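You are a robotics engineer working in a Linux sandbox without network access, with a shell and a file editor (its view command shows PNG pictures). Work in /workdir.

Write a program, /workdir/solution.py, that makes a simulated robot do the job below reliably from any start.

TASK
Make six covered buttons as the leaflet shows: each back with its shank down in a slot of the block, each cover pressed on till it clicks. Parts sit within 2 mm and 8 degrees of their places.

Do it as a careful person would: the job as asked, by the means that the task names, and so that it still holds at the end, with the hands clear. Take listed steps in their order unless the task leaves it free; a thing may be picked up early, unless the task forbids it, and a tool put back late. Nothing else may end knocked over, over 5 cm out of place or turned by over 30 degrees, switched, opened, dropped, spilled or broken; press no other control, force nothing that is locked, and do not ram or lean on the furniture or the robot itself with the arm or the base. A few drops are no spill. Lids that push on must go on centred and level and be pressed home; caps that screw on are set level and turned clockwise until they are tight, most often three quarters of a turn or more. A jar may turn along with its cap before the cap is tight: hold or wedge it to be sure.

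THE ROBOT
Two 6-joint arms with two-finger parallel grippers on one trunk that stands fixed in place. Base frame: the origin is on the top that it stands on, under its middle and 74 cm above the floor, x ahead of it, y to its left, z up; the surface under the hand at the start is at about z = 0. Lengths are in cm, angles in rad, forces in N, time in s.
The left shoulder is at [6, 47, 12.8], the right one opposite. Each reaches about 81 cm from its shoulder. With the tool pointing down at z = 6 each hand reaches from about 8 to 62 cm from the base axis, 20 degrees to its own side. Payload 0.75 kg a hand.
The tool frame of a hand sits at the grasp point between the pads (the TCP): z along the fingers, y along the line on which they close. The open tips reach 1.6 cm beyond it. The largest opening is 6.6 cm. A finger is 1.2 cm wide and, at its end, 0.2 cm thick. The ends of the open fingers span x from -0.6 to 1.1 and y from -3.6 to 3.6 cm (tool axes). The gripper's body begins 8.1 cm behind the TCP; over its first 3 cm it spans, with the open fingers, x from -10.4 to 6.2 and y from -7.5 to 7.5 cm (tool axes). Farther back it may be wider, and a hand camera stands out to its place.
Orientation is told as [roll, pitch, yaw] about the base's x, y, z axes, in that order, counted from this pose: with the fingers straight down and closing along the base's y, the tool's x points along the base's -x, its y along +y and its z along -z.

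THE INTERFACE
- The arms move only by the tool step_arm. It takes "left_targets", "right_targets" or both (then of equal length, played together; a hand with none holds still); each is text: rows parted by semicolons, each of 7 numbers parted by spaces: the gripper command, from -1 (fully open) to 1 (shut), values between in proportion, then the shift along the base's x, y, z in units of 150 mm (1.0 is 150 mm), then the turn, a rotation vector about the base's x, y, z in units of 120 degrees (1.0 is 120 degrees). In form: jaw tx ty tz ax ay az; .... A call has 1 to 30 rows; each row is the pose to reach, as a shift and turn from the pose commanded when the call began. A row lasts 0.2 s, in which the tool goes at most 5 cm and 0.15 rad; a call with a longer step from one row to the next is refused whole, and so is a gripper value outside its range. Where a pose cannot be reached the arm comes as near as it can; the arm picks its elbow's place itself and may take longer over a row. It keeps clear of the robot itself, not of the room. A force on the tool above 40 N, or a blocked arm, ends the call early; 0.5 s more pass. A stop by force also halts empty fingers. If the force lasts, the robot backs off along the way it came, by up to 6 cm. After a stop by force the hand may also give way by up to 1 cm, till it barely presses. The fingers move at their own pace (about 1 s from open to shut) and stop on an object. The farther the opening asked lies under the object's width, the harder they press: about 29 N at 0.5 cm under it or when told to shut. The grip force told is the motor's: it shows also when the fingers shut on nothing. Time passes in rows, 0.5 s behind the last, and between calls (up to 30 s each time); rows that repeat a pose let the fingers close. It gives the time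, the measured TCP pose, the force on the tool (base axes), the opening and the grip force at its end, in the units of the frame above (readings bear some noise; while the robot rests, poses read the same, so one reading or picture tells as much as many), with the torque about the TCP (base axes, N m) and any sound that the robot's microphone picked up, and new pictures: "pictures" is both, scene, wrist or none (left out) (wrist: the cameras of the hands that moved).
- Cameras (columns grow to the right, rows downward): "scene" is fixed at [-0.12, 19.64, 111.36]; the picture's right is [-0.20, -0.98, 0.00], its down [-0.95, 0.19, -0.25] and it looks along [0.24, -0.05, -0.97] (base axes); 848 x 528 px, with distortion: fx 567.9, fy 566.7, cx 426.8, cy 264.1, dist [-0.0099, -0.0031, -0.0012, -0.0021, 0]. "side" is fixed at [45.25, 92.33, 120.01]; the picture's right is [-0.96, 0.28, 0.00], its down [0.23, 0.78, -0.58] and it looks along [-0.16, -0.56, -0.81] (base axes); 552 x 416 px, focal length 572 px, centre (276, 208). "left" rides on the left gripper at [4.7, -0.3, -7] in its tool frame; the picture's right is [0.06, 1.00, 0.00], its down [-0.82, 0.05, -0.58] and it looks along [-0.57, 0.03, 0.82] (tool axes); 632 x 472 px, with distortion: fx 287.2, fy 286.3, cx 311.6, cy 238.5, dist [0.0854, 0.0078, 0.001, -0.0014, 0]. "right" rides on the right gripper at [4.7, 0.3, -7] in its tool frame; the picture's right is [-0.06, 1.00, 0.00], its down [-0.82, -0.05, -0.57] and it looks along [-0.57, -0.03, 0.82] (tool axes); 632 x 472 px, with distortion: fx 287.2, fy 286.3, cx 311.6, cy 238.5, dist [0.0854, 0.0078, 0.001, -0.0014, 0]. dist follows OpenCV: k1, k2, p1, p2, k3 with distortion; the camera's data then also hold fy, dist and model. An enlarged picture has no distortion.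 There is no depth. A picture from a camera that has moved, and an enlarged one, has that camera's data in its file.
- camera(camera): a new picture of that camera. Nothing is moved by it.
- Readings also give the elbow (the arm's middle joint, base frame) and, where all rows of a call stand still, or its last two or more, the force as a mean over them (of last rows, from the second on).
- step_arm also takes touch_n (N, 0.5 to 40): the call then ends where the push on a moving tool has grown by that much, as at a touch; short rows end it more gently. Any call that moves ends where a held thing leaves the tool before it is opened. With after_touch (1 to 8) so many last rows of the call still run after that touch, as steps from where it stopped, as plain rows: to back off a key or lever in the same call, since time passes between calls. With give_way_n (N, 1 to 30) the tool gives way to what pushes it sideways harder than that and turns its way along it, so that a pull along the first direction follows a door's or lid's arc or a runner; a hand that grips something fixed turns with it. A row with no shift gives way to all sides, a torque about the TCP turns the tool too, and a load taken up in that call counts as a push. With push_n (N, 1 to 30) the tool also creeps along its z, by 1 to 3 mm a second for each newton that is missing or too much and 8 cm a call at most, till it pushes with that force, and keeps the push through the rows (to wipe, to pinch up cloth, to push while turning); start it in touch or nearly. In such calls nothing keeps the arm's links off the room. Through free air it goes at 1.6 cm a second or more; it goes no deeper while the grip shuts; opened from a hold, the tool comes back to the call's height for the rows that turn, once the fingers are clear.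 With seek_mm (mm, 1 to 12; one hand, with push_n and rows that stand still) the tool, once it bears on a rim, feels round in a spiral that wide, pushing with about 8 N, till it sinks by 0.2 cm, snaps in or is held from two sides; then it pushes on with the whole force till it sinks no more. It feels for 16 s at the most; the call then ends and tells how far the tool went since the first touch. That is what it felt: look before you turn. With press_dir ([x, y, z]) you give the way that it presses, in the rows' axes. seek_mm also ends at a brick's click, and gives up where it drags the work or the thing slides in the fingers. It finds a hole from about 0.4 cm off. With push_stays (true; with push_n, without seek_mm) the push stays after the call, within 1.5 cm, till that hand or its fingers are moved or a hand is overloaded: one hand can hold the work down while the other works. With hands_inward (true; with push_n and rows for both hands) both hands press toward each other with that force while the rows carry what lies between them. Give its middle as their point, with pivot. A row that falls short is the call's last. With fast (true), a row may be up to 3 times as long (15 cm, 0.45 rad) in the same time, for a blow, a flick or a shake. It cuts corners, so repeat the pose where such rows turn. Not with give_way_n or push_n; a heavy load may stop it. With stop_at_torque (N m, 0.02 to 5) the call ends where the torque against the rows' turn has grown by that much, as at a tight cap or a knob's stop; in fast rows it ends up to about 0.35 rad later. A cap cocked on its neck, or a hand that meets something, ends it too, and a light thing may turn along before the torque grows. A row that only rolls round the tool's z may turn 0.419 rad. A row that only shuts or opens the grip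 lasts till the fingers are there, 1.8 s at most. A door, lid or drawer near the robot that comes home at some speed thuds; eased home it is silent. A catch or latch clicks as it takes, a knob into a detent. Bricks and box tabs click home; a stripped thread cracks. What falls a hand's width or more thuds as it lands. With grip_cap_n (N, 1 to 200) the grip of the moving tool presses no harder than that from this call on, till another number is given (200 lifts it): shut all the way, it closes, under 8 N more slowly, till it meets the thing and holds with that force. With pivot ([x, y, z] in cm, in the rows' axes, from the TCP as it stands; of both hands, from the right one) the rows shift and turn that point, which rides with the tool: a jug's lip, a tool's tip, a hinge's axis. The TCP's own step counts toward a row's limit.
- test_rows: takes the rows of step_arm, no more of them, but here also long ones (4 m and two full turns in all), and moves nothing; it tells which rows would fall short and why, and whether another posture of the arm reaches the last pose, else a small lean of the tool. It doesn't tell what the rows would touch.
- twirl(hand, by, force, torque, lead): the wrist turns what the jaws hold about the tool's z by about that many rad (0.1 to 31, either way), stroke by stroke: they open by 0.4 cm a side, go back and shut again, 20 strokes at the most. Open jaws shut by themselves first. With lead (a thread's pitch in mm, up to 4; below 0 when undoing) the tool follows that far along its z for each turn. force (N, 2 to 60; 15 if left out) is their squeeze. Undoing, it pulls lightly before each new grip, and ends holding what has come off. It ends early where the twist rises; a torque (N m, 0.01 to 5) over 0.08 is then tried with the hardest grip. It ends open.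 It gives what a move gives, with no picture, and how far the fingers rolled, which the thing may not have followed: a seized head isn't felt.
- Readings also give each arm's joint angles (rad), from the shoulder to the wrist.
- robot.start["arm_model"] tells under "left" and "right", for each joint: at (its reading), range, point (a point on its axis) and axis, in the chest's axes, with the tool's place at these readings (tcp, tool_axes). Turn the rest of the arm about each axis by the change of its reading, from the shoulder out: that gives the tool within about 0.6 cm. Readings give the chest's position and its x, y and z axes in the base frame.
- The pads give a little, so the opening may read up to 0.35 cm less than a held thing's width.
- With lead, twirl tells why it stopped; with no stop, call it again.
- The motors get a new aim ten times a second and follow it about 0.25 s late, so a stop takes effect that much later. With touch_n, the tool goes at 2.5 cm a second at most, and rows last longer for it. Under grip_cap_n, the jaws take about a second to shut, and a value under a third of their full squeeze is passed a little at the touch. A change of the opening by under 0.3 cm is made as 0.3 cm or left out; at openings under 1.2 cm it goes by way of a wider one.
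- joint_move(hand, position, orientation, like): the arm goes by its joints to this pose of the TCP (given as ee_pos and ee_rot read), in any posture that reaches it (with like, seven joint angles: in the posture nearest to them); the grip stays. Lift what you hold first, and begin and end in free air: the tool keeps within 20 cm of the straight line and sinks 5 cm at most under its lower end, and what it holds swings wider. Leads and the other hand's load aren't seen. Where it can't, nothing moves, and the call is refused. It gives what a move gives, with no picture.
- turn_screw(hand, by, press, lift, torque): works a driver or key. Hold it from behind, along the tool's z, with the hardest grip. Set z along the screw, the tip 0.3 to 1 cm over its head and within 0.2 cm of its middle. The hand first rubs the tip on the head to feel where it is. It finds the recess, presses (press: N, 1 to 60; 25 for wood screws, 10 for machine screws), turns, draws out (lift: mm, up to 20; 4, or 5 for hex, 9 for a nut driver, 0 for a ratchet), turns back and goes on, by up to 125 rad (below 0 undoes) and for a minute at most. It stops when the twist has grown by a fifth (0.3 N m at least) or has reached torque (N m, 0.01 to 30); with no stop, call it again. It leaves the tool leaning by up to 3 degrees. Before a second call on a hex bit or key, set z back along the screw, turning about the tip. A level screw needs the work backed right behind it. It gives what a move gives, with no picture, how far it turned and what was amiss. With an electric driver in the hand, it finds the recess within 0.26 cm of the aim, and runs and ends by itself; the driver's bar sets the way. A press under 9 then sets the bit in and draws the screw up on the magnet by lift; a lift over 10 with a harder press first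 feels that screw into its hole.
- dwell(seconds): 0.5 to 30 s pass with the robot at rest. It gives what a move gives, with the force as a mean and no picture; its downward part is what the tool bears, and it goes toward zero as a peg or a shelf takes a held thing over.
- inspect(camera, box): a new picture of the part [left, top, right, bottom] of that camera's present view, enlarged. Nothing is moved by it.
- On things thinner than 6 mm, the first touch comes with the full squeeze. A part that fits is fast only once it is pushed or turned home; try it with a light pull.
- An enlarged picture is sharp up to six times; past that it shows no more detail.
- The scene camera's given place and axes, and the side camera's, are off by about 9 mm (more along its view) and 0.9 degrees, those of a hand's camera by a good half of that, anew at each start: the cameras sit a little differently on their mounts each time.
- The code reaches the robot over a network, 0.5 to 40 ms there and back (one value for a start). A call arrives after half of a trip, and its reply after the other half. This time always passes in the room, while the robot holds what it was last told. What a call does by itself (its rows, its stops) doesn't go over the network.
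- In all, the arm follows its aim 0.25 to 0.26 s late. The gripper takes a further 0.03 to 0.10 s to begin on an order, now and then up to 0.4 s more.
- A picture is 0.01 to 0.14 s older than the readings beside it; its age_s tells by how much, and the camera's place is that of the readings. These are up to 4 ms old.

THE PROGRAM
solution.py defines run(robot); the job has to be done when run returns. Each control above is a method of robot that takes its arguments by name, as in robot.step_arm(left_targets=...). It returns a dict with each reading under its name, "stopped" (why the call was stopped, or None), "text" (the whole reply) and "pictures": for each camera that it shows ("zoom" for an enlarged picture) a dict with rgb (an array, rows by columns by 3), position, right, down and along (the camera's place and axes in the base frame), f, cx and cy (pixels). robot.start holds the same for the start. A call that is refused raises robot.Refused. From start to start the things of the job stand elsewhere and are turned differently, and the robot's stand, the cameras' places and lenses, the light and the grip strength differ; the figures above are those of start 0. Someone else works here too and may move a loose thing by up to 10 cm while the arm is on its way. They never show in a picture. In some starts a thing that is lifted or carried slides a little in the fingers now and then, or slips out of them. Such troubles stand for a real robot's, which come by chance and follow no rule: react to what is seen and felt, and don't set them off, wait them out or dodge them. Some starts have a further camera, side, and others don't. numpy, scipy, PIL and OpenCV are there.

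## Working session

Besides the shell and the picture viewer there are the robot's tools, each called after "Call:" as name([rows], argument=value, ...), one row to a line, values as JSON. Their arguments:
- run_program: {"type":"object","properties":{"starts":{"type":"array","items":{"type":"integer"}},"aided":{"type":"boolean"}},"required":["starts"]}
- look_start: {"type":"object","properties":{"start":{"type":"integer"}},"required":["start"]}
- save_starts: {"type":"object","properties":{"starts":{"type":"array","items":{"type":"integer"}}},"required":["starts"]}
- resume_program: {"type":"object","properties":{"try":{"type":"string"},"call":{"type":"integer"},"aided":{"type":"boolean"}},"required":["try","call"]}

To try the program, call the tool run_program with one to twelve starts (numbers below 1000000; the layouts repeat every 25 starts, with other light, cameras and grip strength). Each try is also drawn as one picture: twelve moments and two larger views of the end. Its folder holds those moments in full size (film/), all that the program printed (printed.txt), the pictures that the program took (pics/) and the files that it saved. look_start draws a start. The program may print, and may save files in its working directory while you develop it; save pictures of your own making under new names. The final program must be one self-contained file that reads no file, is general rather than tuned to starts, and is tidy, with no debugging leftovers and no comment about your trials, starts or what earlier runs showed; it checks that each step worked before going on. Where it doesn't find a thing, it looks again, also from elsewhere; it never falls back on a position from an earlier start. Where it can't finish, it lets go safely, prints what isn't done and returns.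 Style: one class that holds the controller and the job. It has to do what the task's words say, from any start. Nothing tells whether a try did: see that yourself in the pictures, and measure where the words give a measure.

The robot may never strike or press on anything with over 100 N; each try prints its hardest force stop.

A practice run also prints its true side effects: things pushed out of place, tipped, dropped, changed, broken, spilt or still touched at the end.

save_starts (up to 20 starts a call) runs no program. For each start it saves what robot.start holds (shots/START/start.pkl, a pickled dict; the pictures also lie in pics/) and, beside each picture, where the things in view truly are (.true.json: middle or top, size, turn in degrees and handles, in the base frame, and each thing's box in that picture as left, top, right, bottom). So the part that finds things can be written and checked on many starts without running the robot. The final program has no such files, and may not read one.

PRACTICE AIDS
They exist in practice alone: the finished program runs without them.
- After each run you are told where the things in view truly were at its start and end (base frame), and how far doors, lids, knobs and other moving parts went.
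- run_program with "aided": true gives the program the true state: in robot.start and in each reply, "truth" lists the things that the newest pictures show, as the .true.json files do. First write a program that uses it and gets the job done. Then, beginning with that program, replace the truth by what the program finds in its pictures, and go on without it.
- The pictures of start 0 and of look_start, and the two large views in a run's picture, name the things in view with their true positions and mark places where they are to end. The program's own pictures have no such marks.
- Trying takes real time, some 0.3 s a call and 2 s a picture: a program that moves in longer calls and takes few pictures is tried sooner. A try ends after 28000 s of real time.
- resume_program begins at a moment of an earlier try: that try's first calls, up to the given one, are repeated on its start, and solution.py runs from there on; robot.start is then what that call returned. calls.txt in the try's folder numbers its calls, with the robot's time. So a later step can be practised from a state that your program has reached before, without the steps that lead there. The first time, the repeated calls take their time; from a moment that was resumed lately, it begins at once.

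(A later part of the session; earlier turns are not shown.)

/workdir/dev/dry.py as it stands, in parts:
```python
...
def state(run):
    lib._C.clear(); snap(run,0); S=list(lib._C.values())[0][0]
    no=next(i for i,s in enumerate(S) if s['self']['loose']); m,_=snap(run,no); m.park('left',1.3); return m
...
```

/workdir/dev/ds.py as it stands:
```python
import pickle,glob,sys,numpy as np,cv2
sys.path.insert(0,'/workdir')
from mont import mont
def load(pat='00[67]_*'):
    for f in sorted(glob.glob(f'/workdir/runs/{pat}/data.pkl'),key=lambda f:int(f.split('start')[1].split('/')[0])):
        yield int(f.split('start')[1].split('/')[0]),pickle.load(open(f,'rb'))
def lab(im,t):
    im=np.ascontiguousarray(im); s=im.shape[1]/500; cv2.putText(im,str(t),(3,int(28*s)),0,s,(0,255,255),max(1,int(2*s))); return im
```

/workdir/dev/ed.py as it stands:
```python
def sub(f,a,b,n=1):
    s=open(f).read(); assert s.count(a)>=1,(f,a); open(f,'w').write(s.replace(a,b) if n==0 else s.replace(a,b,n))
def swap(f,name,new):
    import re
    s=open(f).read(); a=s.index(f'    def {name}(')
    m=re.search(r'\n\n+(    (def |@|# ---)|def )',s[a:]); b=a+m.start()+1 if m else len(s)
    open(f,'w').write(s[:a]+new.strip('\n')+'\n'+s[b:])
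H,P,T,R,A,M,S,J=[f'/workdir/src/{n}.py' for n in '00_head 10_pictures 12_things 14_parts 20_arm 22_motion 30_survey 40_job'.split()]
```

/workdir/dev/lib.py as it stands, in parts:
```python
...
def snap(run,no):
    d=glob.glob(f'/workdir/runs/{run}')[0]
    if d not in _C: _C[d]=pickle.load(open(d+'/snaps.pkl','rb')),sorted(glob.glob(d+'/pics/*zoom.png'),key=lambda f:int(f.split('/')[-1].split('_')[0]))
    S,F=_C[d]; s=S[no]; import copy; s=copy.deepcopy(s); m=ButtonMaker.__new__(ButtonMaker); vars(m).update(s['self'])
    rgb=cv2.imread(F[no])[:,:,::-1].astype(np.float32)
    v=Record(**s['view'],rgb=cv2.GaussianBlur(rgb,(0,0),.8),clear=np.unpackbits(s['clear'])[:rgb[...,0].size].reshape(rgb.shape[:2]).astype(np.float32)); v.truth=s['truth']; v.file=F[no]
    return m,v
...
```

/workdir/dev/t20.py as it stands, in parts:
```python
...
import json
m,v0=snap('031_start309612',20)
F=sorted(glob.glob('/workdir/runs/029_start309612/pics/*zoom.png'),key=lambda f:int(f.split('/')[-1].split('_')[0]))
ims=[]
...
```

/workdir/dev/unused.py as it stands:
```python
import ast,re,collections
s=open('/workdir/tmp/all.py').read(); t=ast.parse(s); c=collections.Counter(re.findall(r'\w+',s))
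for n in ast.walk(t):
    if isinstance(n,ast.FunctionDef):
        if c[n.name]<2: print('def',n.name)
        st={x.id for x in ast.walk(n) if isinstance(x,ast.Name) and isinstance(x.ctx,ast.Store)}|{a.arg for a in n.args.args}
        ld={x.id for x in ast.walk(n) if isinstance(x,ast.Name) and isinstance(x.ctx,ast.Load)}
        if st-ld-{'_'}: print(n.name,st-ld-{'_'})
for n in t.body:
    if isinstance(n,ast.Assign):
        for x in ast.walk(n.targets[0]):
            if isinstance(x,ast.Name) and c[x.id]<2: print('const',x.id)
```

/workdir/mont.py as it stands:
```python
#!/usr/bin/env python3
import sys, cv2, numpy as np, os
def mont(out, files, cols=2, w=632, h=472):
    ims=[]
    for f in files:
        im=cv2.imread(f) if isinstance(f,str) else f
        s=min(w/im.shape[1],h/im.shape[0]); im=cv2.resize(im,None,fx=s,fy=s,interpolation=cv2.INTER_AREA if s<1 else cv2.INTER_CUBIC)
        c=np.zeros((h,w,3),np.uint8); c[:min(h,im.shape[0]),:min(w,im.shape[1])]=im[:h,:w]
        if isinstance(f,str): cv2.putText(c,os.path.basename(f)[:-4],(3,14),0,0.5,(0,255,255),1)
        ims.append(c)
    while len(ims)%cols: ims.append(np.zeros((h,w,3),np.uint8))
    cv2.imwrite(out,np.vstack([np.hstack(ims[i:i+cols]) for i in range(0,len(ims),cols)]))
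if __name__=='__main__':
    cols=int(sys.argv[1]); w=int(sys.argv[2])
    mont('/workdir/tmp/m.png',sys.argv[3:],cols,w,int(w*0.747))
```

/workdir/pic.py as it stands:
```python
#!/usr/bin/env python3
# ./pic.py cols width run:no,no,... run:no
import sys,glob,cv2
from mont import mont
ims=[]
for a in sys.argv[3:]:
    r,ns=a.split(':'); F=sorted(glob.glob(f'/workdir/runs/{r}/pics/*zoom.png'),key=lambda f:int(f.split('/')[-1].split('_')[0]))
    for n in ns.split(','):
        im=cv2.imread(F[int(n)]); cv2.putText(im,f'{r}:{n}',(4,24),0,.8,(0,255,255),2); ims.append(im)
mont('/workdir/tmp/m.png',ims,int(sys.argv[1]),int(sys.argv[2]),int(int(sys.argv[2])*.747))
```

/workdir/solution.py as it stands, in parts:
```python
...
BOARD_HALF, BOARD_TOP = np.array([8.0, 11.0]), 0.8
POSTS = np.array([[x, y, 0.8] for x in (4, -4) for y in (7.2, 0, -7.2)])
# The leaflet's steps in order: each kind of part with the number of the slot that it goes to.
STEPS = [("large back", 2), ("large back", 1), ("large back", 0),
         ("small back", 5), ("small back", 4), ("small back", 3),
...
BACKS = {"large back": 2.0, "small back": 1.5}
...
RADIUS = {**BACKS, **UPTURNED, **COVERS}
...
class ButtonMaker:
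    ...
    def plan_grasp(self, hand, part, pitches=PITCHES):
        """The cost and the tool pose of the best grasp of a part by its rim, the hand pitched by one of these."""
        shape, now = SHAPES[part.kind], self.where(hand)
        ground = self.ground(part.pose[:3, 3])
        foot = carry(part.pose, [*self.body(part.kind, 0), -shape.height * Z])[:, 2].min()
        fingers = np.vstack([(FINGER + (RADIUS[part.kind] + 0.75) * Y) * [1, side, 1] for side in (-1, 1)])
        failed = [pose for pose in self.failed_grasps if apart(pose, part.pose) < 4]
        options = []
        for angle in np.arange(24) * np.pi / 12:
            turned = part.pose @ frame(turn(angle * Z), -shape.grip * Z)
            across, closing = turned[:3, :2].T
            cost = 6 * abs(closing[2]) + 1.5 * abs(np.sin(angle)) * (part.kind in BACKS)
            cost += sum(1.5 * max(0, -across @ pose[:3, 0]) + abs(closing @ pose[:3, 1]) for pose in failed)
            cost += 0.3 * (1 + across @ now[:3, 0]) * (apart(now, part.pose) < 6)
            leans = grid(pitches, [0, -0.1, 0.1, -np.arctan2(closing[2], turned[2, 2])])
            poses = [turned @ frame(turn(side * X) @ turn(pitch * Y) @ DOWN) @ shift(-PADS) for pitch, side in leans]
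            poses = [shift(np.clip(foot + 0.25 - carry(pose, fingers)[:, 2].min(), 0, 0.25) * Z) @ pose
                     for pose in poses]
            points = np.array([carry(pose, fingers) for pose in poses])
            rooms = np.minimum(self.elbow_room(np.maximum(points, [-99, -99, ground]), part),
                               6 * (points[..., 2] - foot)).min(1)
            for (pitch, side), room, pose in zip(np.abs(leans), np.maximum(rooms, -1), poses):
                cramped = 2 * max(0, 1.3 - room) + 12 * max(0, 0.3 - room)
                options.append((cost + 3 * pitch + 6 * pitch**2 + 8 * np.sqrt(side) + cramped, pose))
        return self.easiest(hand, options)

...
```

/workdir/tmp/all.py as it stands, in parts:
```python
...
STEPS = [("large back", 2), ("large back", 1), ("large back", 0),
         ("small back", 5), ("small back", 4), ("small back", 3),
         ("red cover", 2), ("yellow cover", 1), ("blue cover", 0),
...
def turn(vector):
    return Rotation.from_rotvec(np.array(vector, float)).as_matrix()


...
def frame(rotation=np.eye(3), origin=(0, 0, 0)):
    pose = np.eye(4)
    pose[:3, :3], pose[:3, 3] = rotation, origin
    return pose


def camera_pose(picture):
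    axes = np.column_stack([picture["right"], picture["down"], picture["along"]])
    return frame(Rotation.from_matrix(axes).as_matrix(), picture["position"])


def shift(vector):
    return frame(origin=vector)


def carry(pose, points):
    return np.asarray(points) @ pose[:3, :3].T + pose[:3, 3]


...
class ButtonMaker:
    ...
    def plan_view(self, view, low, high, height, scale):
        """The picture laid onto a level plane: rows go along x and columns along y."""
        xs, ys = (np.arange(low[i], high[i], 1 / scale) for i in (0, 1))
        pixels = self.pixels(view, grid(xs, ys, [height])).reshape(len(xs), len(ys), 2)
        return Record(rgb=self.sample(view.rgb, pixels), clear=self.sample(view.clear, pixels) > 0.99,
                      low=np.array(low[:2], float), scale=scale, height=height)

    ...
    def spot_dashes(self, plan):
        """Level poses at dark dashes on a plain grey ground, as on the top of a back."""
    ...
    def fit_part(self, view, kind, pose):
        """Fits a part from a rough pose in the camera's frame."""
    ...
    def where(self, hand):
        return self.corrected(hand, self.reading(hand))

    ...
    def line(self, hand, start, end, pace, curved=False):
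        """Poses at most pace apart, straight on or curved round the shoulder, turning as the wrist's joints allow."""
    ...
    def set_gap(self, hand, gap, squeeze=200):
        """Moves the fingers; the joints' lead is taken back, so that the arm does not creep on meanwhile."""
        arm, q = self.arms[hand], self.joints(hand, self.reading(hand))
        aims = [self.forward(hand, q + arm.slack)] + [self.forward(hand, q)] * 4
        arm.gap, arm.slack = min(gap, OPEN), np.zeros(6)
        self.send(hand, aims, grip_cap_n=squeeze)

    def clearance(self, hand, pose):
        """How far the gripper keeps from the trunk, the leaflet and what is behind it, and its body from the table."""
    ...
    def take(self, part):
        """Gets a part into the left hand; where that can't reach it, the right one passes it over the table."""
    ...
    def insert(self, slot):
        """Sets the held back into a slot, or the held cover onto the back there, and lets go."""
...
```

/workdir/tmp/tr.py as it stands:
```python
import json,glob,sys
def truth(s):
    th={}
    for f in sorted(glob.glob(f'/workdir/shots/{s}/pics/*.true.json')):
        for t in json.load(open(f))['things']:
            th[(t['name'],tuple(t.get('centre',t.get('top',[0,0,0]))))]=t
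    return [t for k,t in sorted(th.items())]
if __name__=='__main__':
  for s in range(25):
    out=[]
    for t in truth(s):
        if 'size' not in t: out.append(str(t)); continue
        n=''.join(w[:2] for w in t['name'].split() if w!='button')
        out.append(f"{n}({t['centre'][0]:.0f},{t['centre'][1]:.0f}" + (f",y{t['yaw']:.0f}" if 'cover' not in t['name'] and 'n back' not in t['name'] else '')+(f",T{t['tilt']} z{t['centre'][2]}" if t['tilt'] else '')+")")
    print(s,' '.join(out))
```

Call:
resume_program(try="029_start309612", call=152, aided=true)

```text
start 309612: the program ran to its end; ended at 333 s after 11 calls; force stops 0; side effects: back board is still touched; button back small0 is still touched; picture: runs/032_start309612/film.png
truly, at the start (base frame, cm): large button back middle [22.1, 49.5, 1.6], turned -79.0 degrees; large button back middle [32.7, 39.0, 1.6], turned 0.0 degrees; large button back middle [15.0, 9.6, 0.8], turned 7.0 degrees; small button back middle [32.7, 46.2, 1.6], turned 0.0 degrees; small button back middle [17.4, 32.6, 0.8], turned -118.0 degrees; small button back middle [39.8, 54.0, 0.8], turned 84.0 degrees; blue button cover middle [11.6, -20.6, 0.7], turned -24.0 degrees; yellow button cover middle [15.2, -6.4, 0.7], turned 37.0 degrees; red button cover middle [31.9, -21.9, 1.5], turned 49.0 degrees; green button cover middle [24.7, -18.2, 1.5], turned -90.0 degrees; pink button cover middle [32.7, -11.0, 1.5], turned -90.0 degrees; orange button cover middle [48.5, -12.3, 0.7], turned -116.0 degrees; orange neckerchief middle [31.4, -47.4, 2.0], its own corners [[29.7, -60.5, 0.1], [35.9, -47.5, 0.1], [37.8, -33.0, 0.1], [19.0, -45.4, 0.1]], 24% lying open; back board middle [28.7,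 39.0, 0.8], turned -90.0 degrees; yellow t-shirt middle [27.5, 78.0, 2.2], its own corners (two of the hem, then the upper outer ends) [[32.5, 80.3, 0.3], [27.1, 77.4, 0.2], [24.3, 84.2, 0.1], [31.9, 66.5, 0.1]], the middle of its top edge [23.0, 74.5, 0.2], 22% lying open; button block middle [28.7, 14.0, 1.0], turned -90.0 degrees
truly, at the end (base frame, cm): large button back middle [31.8, 20.8, 2.0], turned -91.0 degrees; large button back middle [31.8, 14.0, 2.0], turned 90.0 degrees; large button back middle [31.8, 7.2, 2.0], turned 90.0 degrees; small button back middle [32.4, 47.1, 2.5], turned 2.0 degrees; small button back middle [17.4, 32.6, 0.8], turned -118.0 degrees; small button back middle [39.8, 54.0, 0.8], turned 84.0 degrees; blue button cover middle [11.6, -20.6, 0.7], turned -24.0 degrees; yellow button cover middle [15.2, -6.4, 0.7], turned 37.0 degrees; red button cover middle [31.9, -21.9, 1.5], turned 49.0 degrees; green button cover middle [24.7, -18.2, 1.5], turned -90.0 degrees; pink button cover middle [32.7, -11.0, 1.5], turned -90.0 degrees; orange button cover middle [48.5, -12.3, 0.7], turned -116.0 degrees; back board middle [28.0, 40.2, 1.3], turned -93.0 degrees; orange neckerchief middle [31.4, -47.4, 2.0], its own corners [[29.7, -60.5, 0.1], [35.9, -47.5, 0.1], [37.8, -33.0, 0.1], [19.0, -45.4, 0.1]], 24% lying open; button block middle [28.7, 14.0, 1.0], turned -90.0 degrees; yellow t-shirt middle [27.5, 78.0, 2.2], its own corners (two of the hem, then the upper outer ends) [[32.5, 80.3, 0.3], [27.1, 77.4, 0.2], [24.3, 84.2, 0.1], [31.9, 66.5, 0.1]], the middle of its top edge [23.0, 74.5, 0.2], 22% lying open
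start 327.7 [32.78, 46.11, 3.29] [0.049, -0.152, -1.812] F [-1.1, -0.5, 0.8] [0.01, -0.12, 0.02] gap 4.56 None
    small button back [32.7, 46.2, 1.6] 0 0.0
    back board [28.7, 39.0, 0.8] 0 -90.0
shut 329.5 [32.79, 46.08, 3.29] [0.049, -0.154, -1.81] F [0.4, -0.7, 2.5] [0.02, 0.04, -0.02] gap 2.84 None
    small button back [33.0, 47.1, 1.7] 2 2.0
    back board [28.6, 40.1, 0.8] 0 -92.0
up 330.4 [32.75, 46.06, 3.3] [0.045, -0.155, -1.806] F [3.0, 0.0, -2.2] [-0.01, -0.32, 0.08] gap 2.84 None
    small button back [32.9, 47.1, 1.7] 2 2.0
    back board [28.5, 40.1, 0.8] 0 -92.0
up 331.3 [32.49, 46.02, 3.47] [0.036, -0.159, -1.805] F [2.5, -0.4, -5.4] [0.0, -0.26, 0.09] gap 2.84 None
    small button back [32.6, 47.1, 1.8] 2 2.0
    back board [28.2, 40.1, 0.9] 0 -92.0
up 332.2 [32.27, 45.99, 3.74] [0.03, -0.161, -1.805] F [0.5, 0.0, -6.0] [0.01, -0.29, 0.08] gap 2.82 None
    small button back [32.4, 47.1, 2.1] 3 2.0
    back board [28.0, 40.1, 1.1] 1 -93.0
up 333.2 [32.3, 46.01, 4.07] [0.028, -0.161, -1.803] F [1.2, 0.2, -6.4] [0.05, -0.18, 0.07] gap 2.82 None
    small button back [32.4, 47.1, 2.5] 3 2.0
    back board [28.0, 40.2, 1.3] 2 -93.0
```

```bash
cd /workdir && cp tmp/final_v5.py solution.py && ./pic.py 3 560 032_start309612:0,1,2,3,4,5
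```

```text
(no output)
```

View /workdir/tmp/m.png

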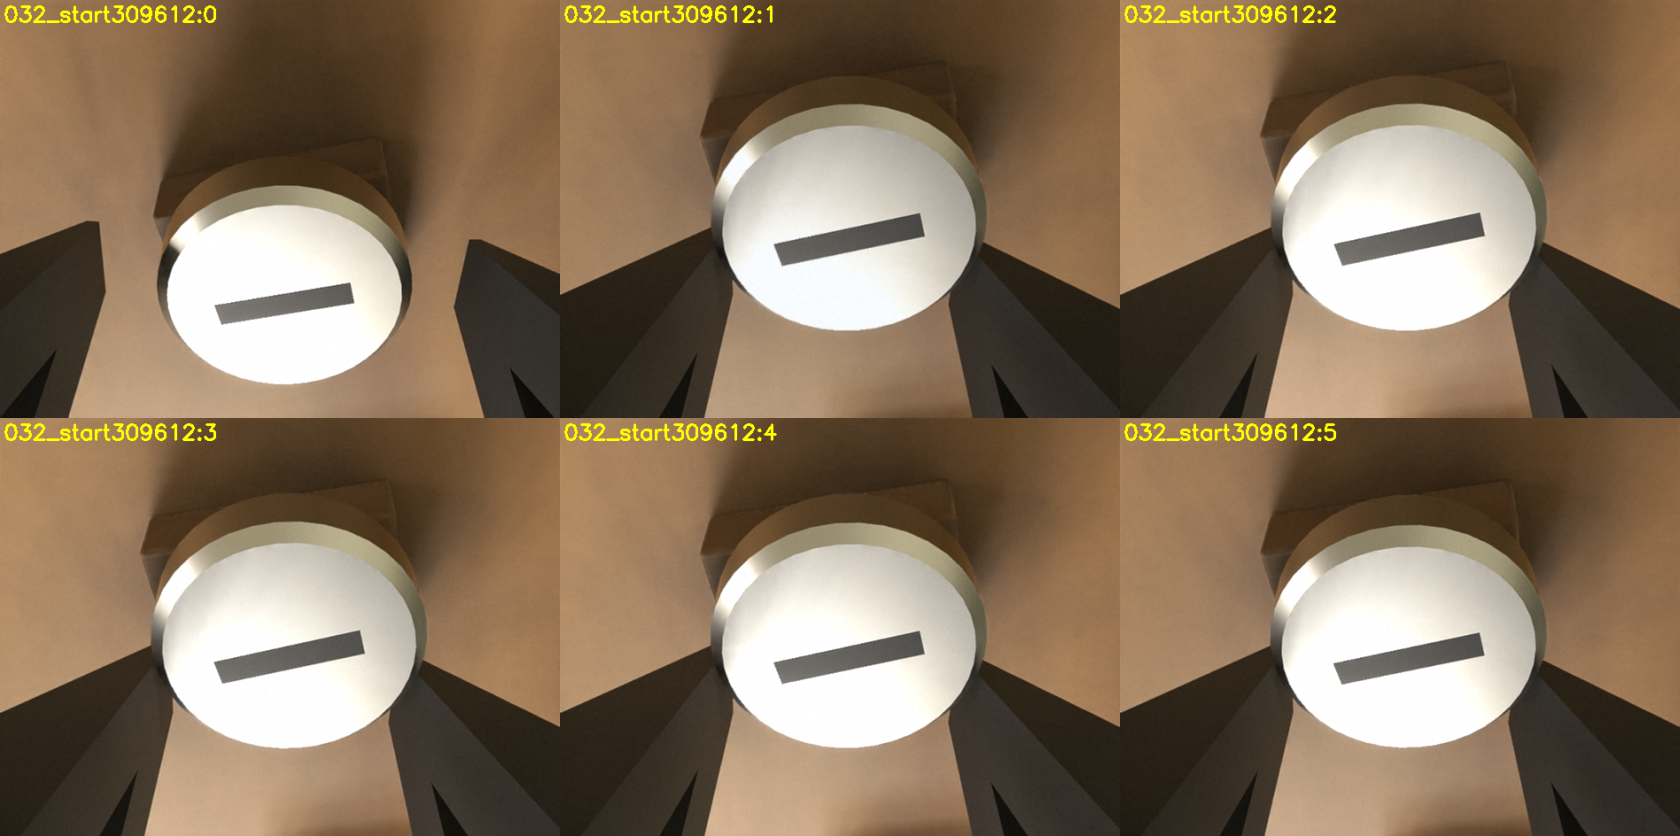

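```bash
cd /workdir && cat > dev/t21.py <<'E'
from lib import *
import json
m,v0=snap('031_start309612',20)
F=sorted(glob.glob('/workdir/runs/029_start309612/pics/*zoom.png'),key=lambda f:int(f.split('/')[-1].split('_')[0]))
no=44
j=json.load(open(F[no].replace('.png','.json')))
rgb=cv2.imread(F[no])[:,:,::-1].astype(np.float32)
v=Record(rgb=rgb,size=np.array(rgb.shape[1::-1]),focal=np.array([j['f'],j.get('fy',j['f'])]),centre=np.array([j['cx'],j['cy']]),lens=np.zeros(5),hand='left',clear=np.ones(rgb.shape[:2],np.float32),pose=camera_pose(j))
plan=m.plan_view(v,[28,42],[37,50],2.4,12)
pose=next(m.spot_dashes(plan)); f=m.fit_part(v,'small back',inv(v.pose)@pose)
v.pose=inv(f.pose)
p=m.plan_view(v,[-3,-11],[3,11],-0.8,70)
im=np.ascontiguousarray(p.rgb[:,:,::-1]).astype('uint8')
for k in range(23): cv2.line(im,(k*70,0),(k*70,420),(0,255,0),1)
for k in range(7): cv2.line(im,(0,k*70),(1540,k*70),(0,255,0),1)
cv2.imwrite('/workdir/tmp/m.png',im)
E
cd dev && python t21.py; cd ..; python - <<'E'
import glob,re,collections
C=collections.Counter()
for f in sorted(glob.glob('runs/0[2-3][0-9]_*/log.txt')):
    if int(f[5:8])<23: continue
    last=None
    for l in open(f):
        m=re.search(r'plan_grasp\(left, small back\[\s*(\S+)\s+(\S+)\s+(\S+?)\s*\]t(\d+)y(-?\d+)m\S+, \(.*-> \((\S+), \[.*\]t(\d+)y(-?\d+)',l)
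        if m: last=m
        if 'set_gap(left, 0)' in l and last:
            z=float(last[3])
            yb=int(last[5]); d=(int(last[8])-yb)%180; d=min(d,180-d)
            if z>1.95 and abs(abs(yb)-90)<6 and float(last[1])>31: C[round(d/15)*15]+=1; 
            if z>1.95 and abs(abs(yb)-90)<6 and float(last[1])>31 and d>8: print(f,last.groups(),l.split('->')[1][:8])
            last=None
print(C)
E
```

```text
runs/025_start844312/log.txt ('32.66', '46.09', '2.25', '0', '91', '2.48', '0', '1')   2.86 [
runs/025_start855413/log.txt ('32.65', '41.03', '2.28', '2', '-89', '1.30', '2', '-59')   2.86 [
runs/025_start910918/log.txt ('37.92', '46.06', '2.39', '2', '-89', '2.27', '2', '-149')   2.85 [
runs/026_start97609/log.txt ('37.74', '50.88', '2.24', '0', '-90', '1.36', '0', '60')   2.84 [
runs/027_start231920/log.txt ('38.66', '51.71', '2.54', '2', '-90', '1.58', '2', '135')   2.81 [
runs/027_start844312/log.txt ('32.71', '46.07', '2.22', '0', '-89', '2.44', '0', '1')   2.86 [
runs/028_start300/log.txt ('38.59', '48.3', '2.55', '3', '85', '1.09', '3', '55')   3.33 [
runs/028_start311/log.txt ('37.66', '46.34', '2.17', '0', '89', '0.98', '0', '-76')   2.77 [
runs/031_start309612/log.txt ('32.68', '46.11', '2.36', '2', '90', '1.73', '2', '-120')   2.84 [
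Counter({0: 41, 30: 4, 90: 2, 60: 1, 45: 1, 15: 1})
```

View /workdir/tmp/m.png

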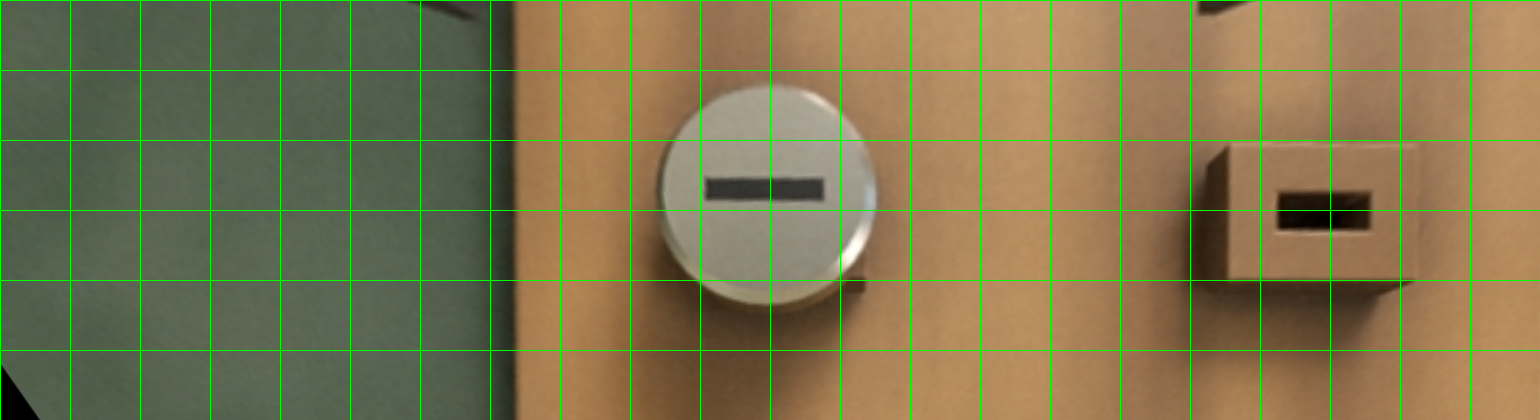

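```bash
cd /workdir/dev && python - <<'E'
from ed import *
sub(H,"""POSTS = np.array([[x, y, 0.8] for x in (4, -4) for y in (7.2, 0, -7.2)])
""","""POSTS = np.array([[x, y, 0.8] for x in (4, -4) for y in (7.2, 0, -7.2)])
POST_HALF = np.array([0.95, 1.35])
""")
sub(J,"""        options = []
        for angle in np.arange(24) * np.pi / 12:
""","""        on_board = part.kind in BACKS and max(ground, foot) > BOARD_TOP / 2
        options = []
        for angle in np.arange(24) * np.pi / 12:
""")
sub(J,"""            cost += sum(1.5 * max(0, -across""","""            # The corners of a post stand out from under a small back; fingers that catch them lift the board.
            cost += 6 * (on_board and POST_HALF @ np.abs([np.sin(angle), np.cos(angle)]) > RADIUS[part.kind] - 0.1)
            cost += sum(1.5 * max(0, -across""")
E
cd .. && cat src/*.py > solution.py && awk 'length>120' solution.py; cat dev/dry.py; for s in 265205 243001; do awk '$4=="inspect"{n++; if(p=="inspect" && q!="inspect") printf "%d:(call %s, %ss) ", n-2, $1-1, $2} {q=p;p=$4}' runs/029_start$s/calls.txt; echo; done
```

```text
from lib import *
import lib,copy,time
from multiprocessing import Pool
sys.path.insert(0,'/workdir/tmp'); sys.path.insert(0,'/workdir')
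from tr import truth
def drive(self,hand,postures):
    prev=self.reading(hand)
    for q in postures:
        p=self.forward(hand,q)
        if norm((p-prev)[:3,3])>4.6 or norm(turn_of(p@inv(prev)))>.14: raise Setback('ROW too long')
        if not self.reachable(hand,self.corrected(hand,p),-.1): raise Setback('UNREACHABLE row')
        prev=p
    self.state[hand+'_ee_pos']=p[:3,3]; self.state[hand+'_ee_rot']=Rotation.from_matrix(p[:3,:3]@DOWN).as_euler('xyz')
def set_gap(self,hand,gap,squeeze=0):
    h=self.arms[hand].held; self.state[hand+'_finger_gap']=2*RADIUS[h.kind] if h else gap
def touch_down(self,hand,goal):
    self.travel(hand,shift(2.5*Z)@goal,CARRY_HEIGHT); self.move(hand,goal); return .1
B=ButtonMaker; B.drive=drive; B.set_gap=set_gap; B.look=lambda *a:None; B.recognise=lambda s,h,p:p; B.refit=lambda s,v,k,p:p; B.track_block=lambda *a:None; B.feel_in=lambda *a:True; B.touch_down=touch_down; B.bears=lambda *a:False
def state(run):
    lib._C.clear(); snap(run,0); S=list(lib._C.values())[0][0]
    no=next(i for i,s in enumerate(S) if s['self']['loose']); m,_=snap(run,no); m.park('left',1.3); return m
def trial(m0,i,pose):
    m=copy.deepcopy(m0); p=m.loose[i]; p.pose=pose; errs=[]
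    for k in range(4):
        try:
            m.take(p); m.insert([s for kk,s in STEPS if kk==p.kind][0]); return errs,True
        except Setback as e:
            errs.append(str(e).replace(p.kind,''))
            try:
                if any(a.held for a in m.arms.values()): m.let_go(); p=m.loose[0]
                m.park('right'); m.park('left',1.3)
            except Setback as e: return errs+['STUCK '+str(e)],False
    return errs,False
def job(a):
    run,seed,N=a; m0=state(run); rng=np.random.default_rng(seed); out=[]
    cloth=[t for t in truth(int(run[9:])%25) if 'shirt' in t['name'] or 'neck' in t['name']]
    while len(out)<N:
        i=rng.integers(len(m0.loose)); p=m0.loose[i]
        if p.kind in UPTURNED or p.merit<SURE: continue
        c=p.pose[:3,3]+turn(rng.uniform(0,7)*Z)@X*rng.uniform(5,10); c[2]=m0.ground(c); r=RADIUS[p.kind]
        l=carry(inv(m0.leaflet),c)
        if m0.room_at(c,p)<r+.4 or c[0]<-2 or norm(c[:2])<r+6 or min(norm((c-a.shoulder)[:2]) for a in m0.arms.values())<r+10.5 or (-r-.5<l[0]<19.3+r and abs(l[1])<21.5+r): continue
        if any(norm(c[:2]-t['centre'][:2])<9 for t in cloth): continue
        pose=frame(turn(rng.uniform(0,7)*Z)@turn(Y*.42*(p.kind in BACKS)*(rng.random()<.5)),c+1.5*Z)
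        out.append((run,i,p.kind,pose,*trial(m0,i,pose)))
    return out
if __name__=='__main__':
    runs=[d.split('/')[-1] for d in sorted(glob.glob('/workdir/runs/02[56]*'))]
    R=sum(Pool(2).map(job,[(r,k+int(sys.argv[2]),int(sys.argv[1])) for k,r in enumerate(runs)],1),[]); pickle.dump(R,open(f'../tmp/dry{sys.argv[2]}.pkl','wb'))
    print(len(R),'failed',sum(not r[-1] for r in R),'setbacks',sum(bool(r[-2]) for r in R))
    for run,i,kind,pose,errs,ok in R:
        if errs: print(ok,run[9:],i,kind,pose[:2,3].round(1),round(tilt_of(pose),1),set(errs))
0:(call 3, 8.1s) 2:(call 6, 15.6s) 4:(call 10, 27.5s) 6:(call 14, 38.7s) 74:(call 357, 598.2s) 96:(call 452, 777.9s) 
0:(call 3, 10.7s) 2:(call 7, 19.4s) 4:(call 11, 31.0s) 6:(call 15, 42.4s) 61:(call 297, 525.7s) 99:(call 519, 907.1s) 
```

```bash
cd /workdir && sed -n 340,358p runs/029_start265205/calls.txt | tr '\n' ';'; ./pic.py 3 560 029_start265205:72,73,75 029_start243001:59,60,62; cd dev && time python dry.py 25 7 2>&1 | tail -20
```

```text
340 565.4 s step_arm;341 567.5 s step_arm;342 567.5 s inspect;343 571.6 s step_arm;344 571.6 s inspect;345 575.2 s step_arm;346 575.3 s inspect;347 576.8 s step_arm;348 578.7 s step_arm;349 579.9 s step_arm;350 581.2 s step_arm;351 582.9 s step_arm;352 586.7 s step_arm;353 588.1 s step_arm;354 590.0 s step_arm;355 591.5 s step_arm;356 598.1 s step_arm;357 598.1 s inspect;358 598.2 s inspect;600 failed 1 setbacks 1
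False 119821 2 small back [17.3 42.7] 0.0 {'neither hand reaches the '}
real	5m34.084s
user	10m30.021s
sys	0m0.377s
```

View /workdir/tmp/m.png

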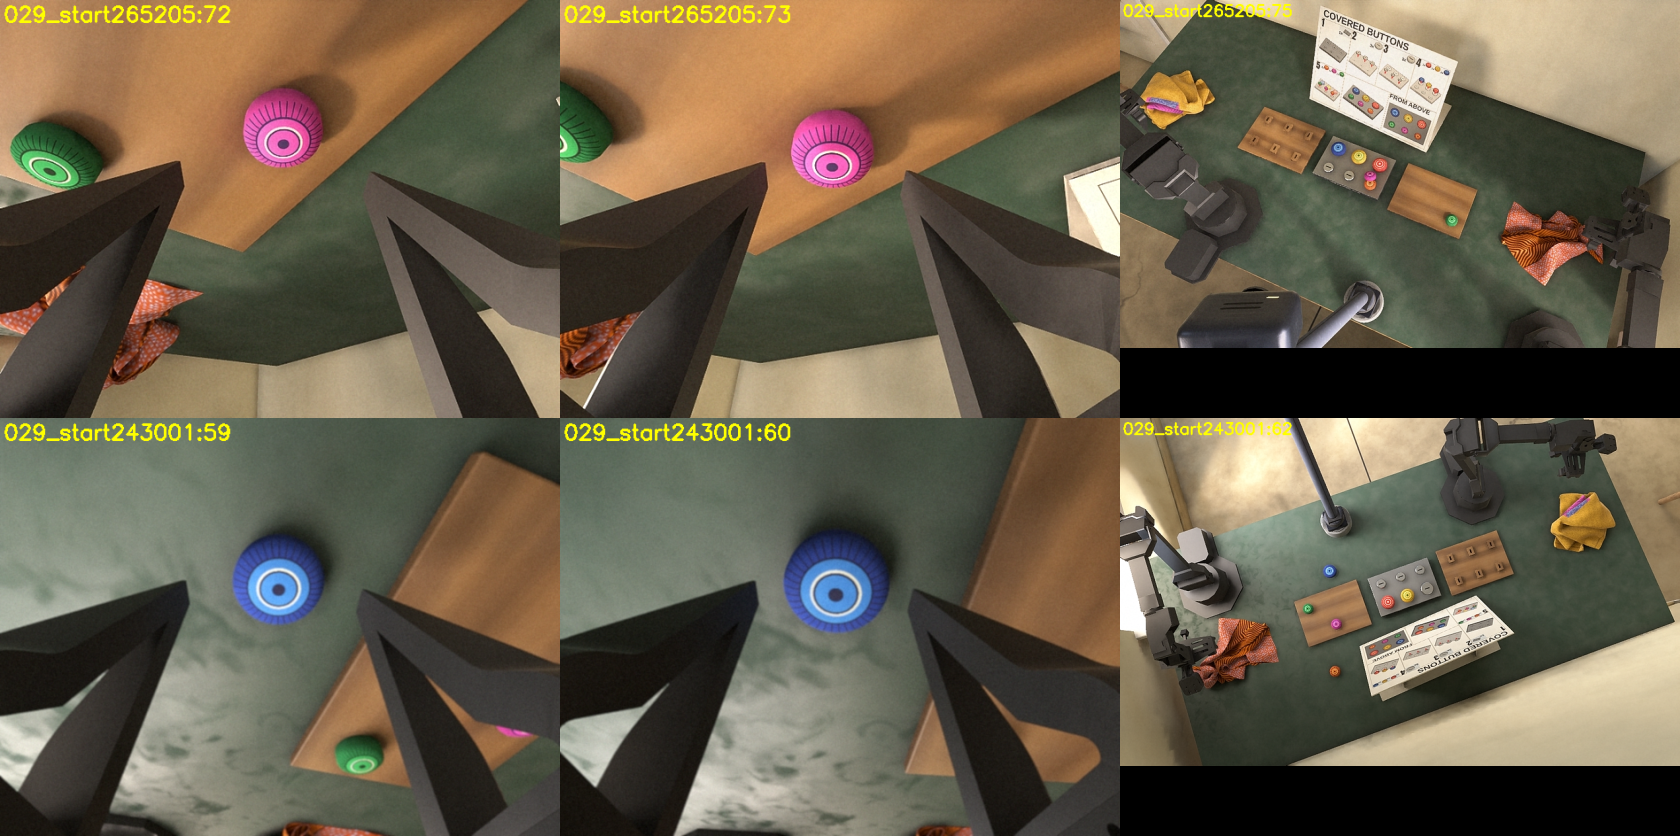

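```bash
cd /workdir/dev && cat > t22.py <<'E'
from dry import *
import collections
def job2(run):
    m0=state(run); rng=np.random.default_rng(1); out=[]
    want=carry(m0.block,[4,32.2,0])
    i=min((k for k,p in enumerate(m0.loose) if p.kind=='small back'),key=lambda k:norm((m0.loose[k].pose[:3,3]-want)[:2]))
    for n in range(5):
        m=copy.deepcopy(m0); p=m.loose[i]
        p.pose=shift([*rng.normal(0,.6,2),0])@p.pose@frame(turn(rng.normal(0,.03,3)))
        try:
            m.take(p); h=m.arms['left'].held.pose; a=np.degrees(np.arccos(min(1,abs(h[1,1])))); t=np.degrees(np.arccos(min(1,abs(h[2,2]))))
            room=m.clearance('left',m.where('left'))
            m.insert(3+n%3); out.append((int(round(a/15)*15),int(round(t)),round(float(room),1)))
        except Setback as e: out.append(str(e))
    return run,out
if __name__=='__main__':
    runs=[d.split('/')[-1] for d in sorted(glob.glob('/workdir/runs/02[567]*'))]
    for r,o in Pool(2).map(job2,runs,1): print(int(r[9:])%25,o)
E
time python t22.py | sort -n
```

```text
0 [(0, 0, 13.0), (0, 0, 12.4), (0, 0, 13.1), (90, 0, 10.8), (0, 0, 12.2)]
1 [(0, 0, 9.0), (0, 0, 9.2), (0, 0, 10.0), (0, 0, 9.3), (0, 0, 9.8)]
2 [(0, 0, 11.0), (0, 0, 10.5), (0, 0, 11.1), (0, 0, 10.6), (0, 0, 10.4)]
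2 [(0, 0, 11.7), (0, 0, 10.8), (0, 0, 11.2), (0, 0, 11.0), (0, 0, 10.8)]
3 [(0, 0, 11.2), (0, 0, 11.3), (0, 0, 12.1), (0, 0, 11.4), (0, 0, 12.7)]
3 [(0, 0, 11.6), (0, 0, 11.1), (0, 0, 11.5), (0, 0, 11.3), (0, 0, 12.3)]
4 [(0, 0, 12.8), (0, 0, 12.3), (0, 0, 13.3), (0, 0, 12.5), (0, 0, 12.6)]
5 [(0, 0, 12.6), (0, 0, 12.2), (0, 0, 12.8), (0, 0, 12.3), (0, 0, 12.0)]
6 [(0, 0, 9.1), (0, 0, 9.3), (0, 0, 10.5), (0, 0, 9.4), (0, 0, 9.7)]
7 [(0, 0, 11.5), (0, 0, 11.0), (0, 0, 11.7), (0, 0, 11.1), (0, 0, 10.9)]
8 [(0, 0, 13.2), (0, 0, 12.7), (0, 0, 13.3), (0, 0, 12.8), (0, 0, 12.5)]
8 [(0, 0, 13.4), (0, 0, 12.9), (0, 0, 13.5), (0, 0, 13.0), (0, 0, 12.7)]
9 [(0, 0, 13.0), (0, 0, 12.4), (0, 0, 13.1), (0, 0, 12.5), (0, 0, 12.3)]
9 [(0, 0, 13.6), (0, 0, 12.5), (0, 0, 13.0), (0, 0, 12.8), (0, 0, 12.4)]
10 [(0, 0, 13.0), (0, 0, 12.5), (0, 0, 13.1), (0, 0, 12.6), (0, 0, 12.3)]
11 [(0, 0, 10.5), (0, 0, 10.5), (0, 0, 11.4), (0, 0, 10.7), (0, 0, 13.9)]
11 [(0, 0, 9.6), (0, 0, 9.7), (0, 0, 10.5), (0, 0, 9.8), (0, 0, 13.2)]
12 [(0, 0, 12.2), (0, 0, 12.1), (0, 0, 11.6), (0, 0, 12.1), (0, 0, 12.3)]
12 [(0, 0, 12.2), (0, 0, 12.1), (0, 0, 11.6), (0, 0, 12.1), (0, 0, 12.3)]
13 [(0, 0, 12.5), (0, 0, 12.1), (0, 0, 12.4), (0, 0, 12.2), (0, 0, 12.1)]
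14 [(0, 0, 15.0), (0, 0, 14.5), (0, 0, 15.7), (0, 0, 14.6), (0, 0, 14.9)]
14 [(0, 0, 15.0), (0, 0, 14.6), (0, 0, 15.7), (0, 0, 14.7), (0, 0, 14.9)]
15 [(0, 0, 11.3), (0, 0, 10.8), (0, 0, 11.5), (0, 0, 10.9), (0, 0, 10.7)]
15 [(0, 0, 11.6), (0, 0, 10.8), (0, 0, 11.1), (0, 0, 10.9), (0, 0, 10.9)]
16 [(0, 0, 12.4), (0, 0, 11.9), (0, 0, 12.6), (0, 0, 12.0), (0, 0, 11.8)]
16 [(0, 0, 12.9), (0, 0, 12.0), (0, 0, 12.4), (0, 0, 12.2), (0, 0, 12.0)]
17 [(0, 0, 11.7), (0, 0, 11.8), (0, 0, 12.6), (0, 0, 11.9), (0, 0, 11.9)]
18 [(0, 0, 13.0), (0, 0, 12.6), (0, 0, 13.2), (0, 0, 12.7), (0, 0, 12.4)]
19 [(0, 0, 13.9), (0, 0, 13.4), (0, 0, 13.8), (0, 0, 13.6), (0, 0, 14.2)]
20 [(0, 0, 13.1), (0, 0, 12.0), (0, 0, 12.5), (0, 0, 12.3), (0, 0, 11.8)]
20 [(0, 0, 13.9), (0, 0, 13.4), (0, 0, 14.0), (0, 0, 13.5), (0, 0, 13.2)]
21 [(0, 0, 10.5), (0, 0, 10.5), (0, 0, 11.4), (0, 0, 10.6), (0, 0, 14.0)]
21 [(0, 0, 11.5), (0, 0, 10.7), (0, 0, 14.1), (0, 0, 11.0), (0, 0, 13.8)]
22 [(0, 0, 13.8), (0, 0, 13.2), (0, 0, 13.7), (0, 0, 13.3), (0, 0, 13.3)]
23 [(0, 0, 9.2), (0, 0, 8.6), (0, 0, 9.3), (0, 0, 8.7), (0, 0, 8.5)]
24 [(0, 0, 12.5), (0, 0, 12.0), (0, 0, 13.1), (0, 0, 12.1), (0, 0, 12.3)]
real	1m17.997s
user	2m20.263s
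sys	0m0.499s
```

```bash
cd /workdir && cat src/*.py > solution.py && rm -rf tmp/src_v6 && cp -r src tmp/src_v6 && cp solution.py tmp/all.py && python dev/unused.py && awk 'length>120' solution.py | wc -l && diff tmp/final_v5.py solution.py; grep -n "open(\|truth\|pickle\|imwrite\|sleep" solution.py
```

```text
def run
def __init__
0
32a33
> POST_HALF = np.array([0.95, 1.35])
1078a1080
>         on_board = part.kind in BACKS and max(ground, foot) > BOARD_TOP / 2
1083a1086,1087
>             # The corners of a post stand out from under a small back; fingers that catch them lift the board.
>             cost += 6 * (on_board and POST_HALF @ np.abs([np.sin(angle), np.cos(angle)]) > RADIUS[part.kind] - 0.1)
```

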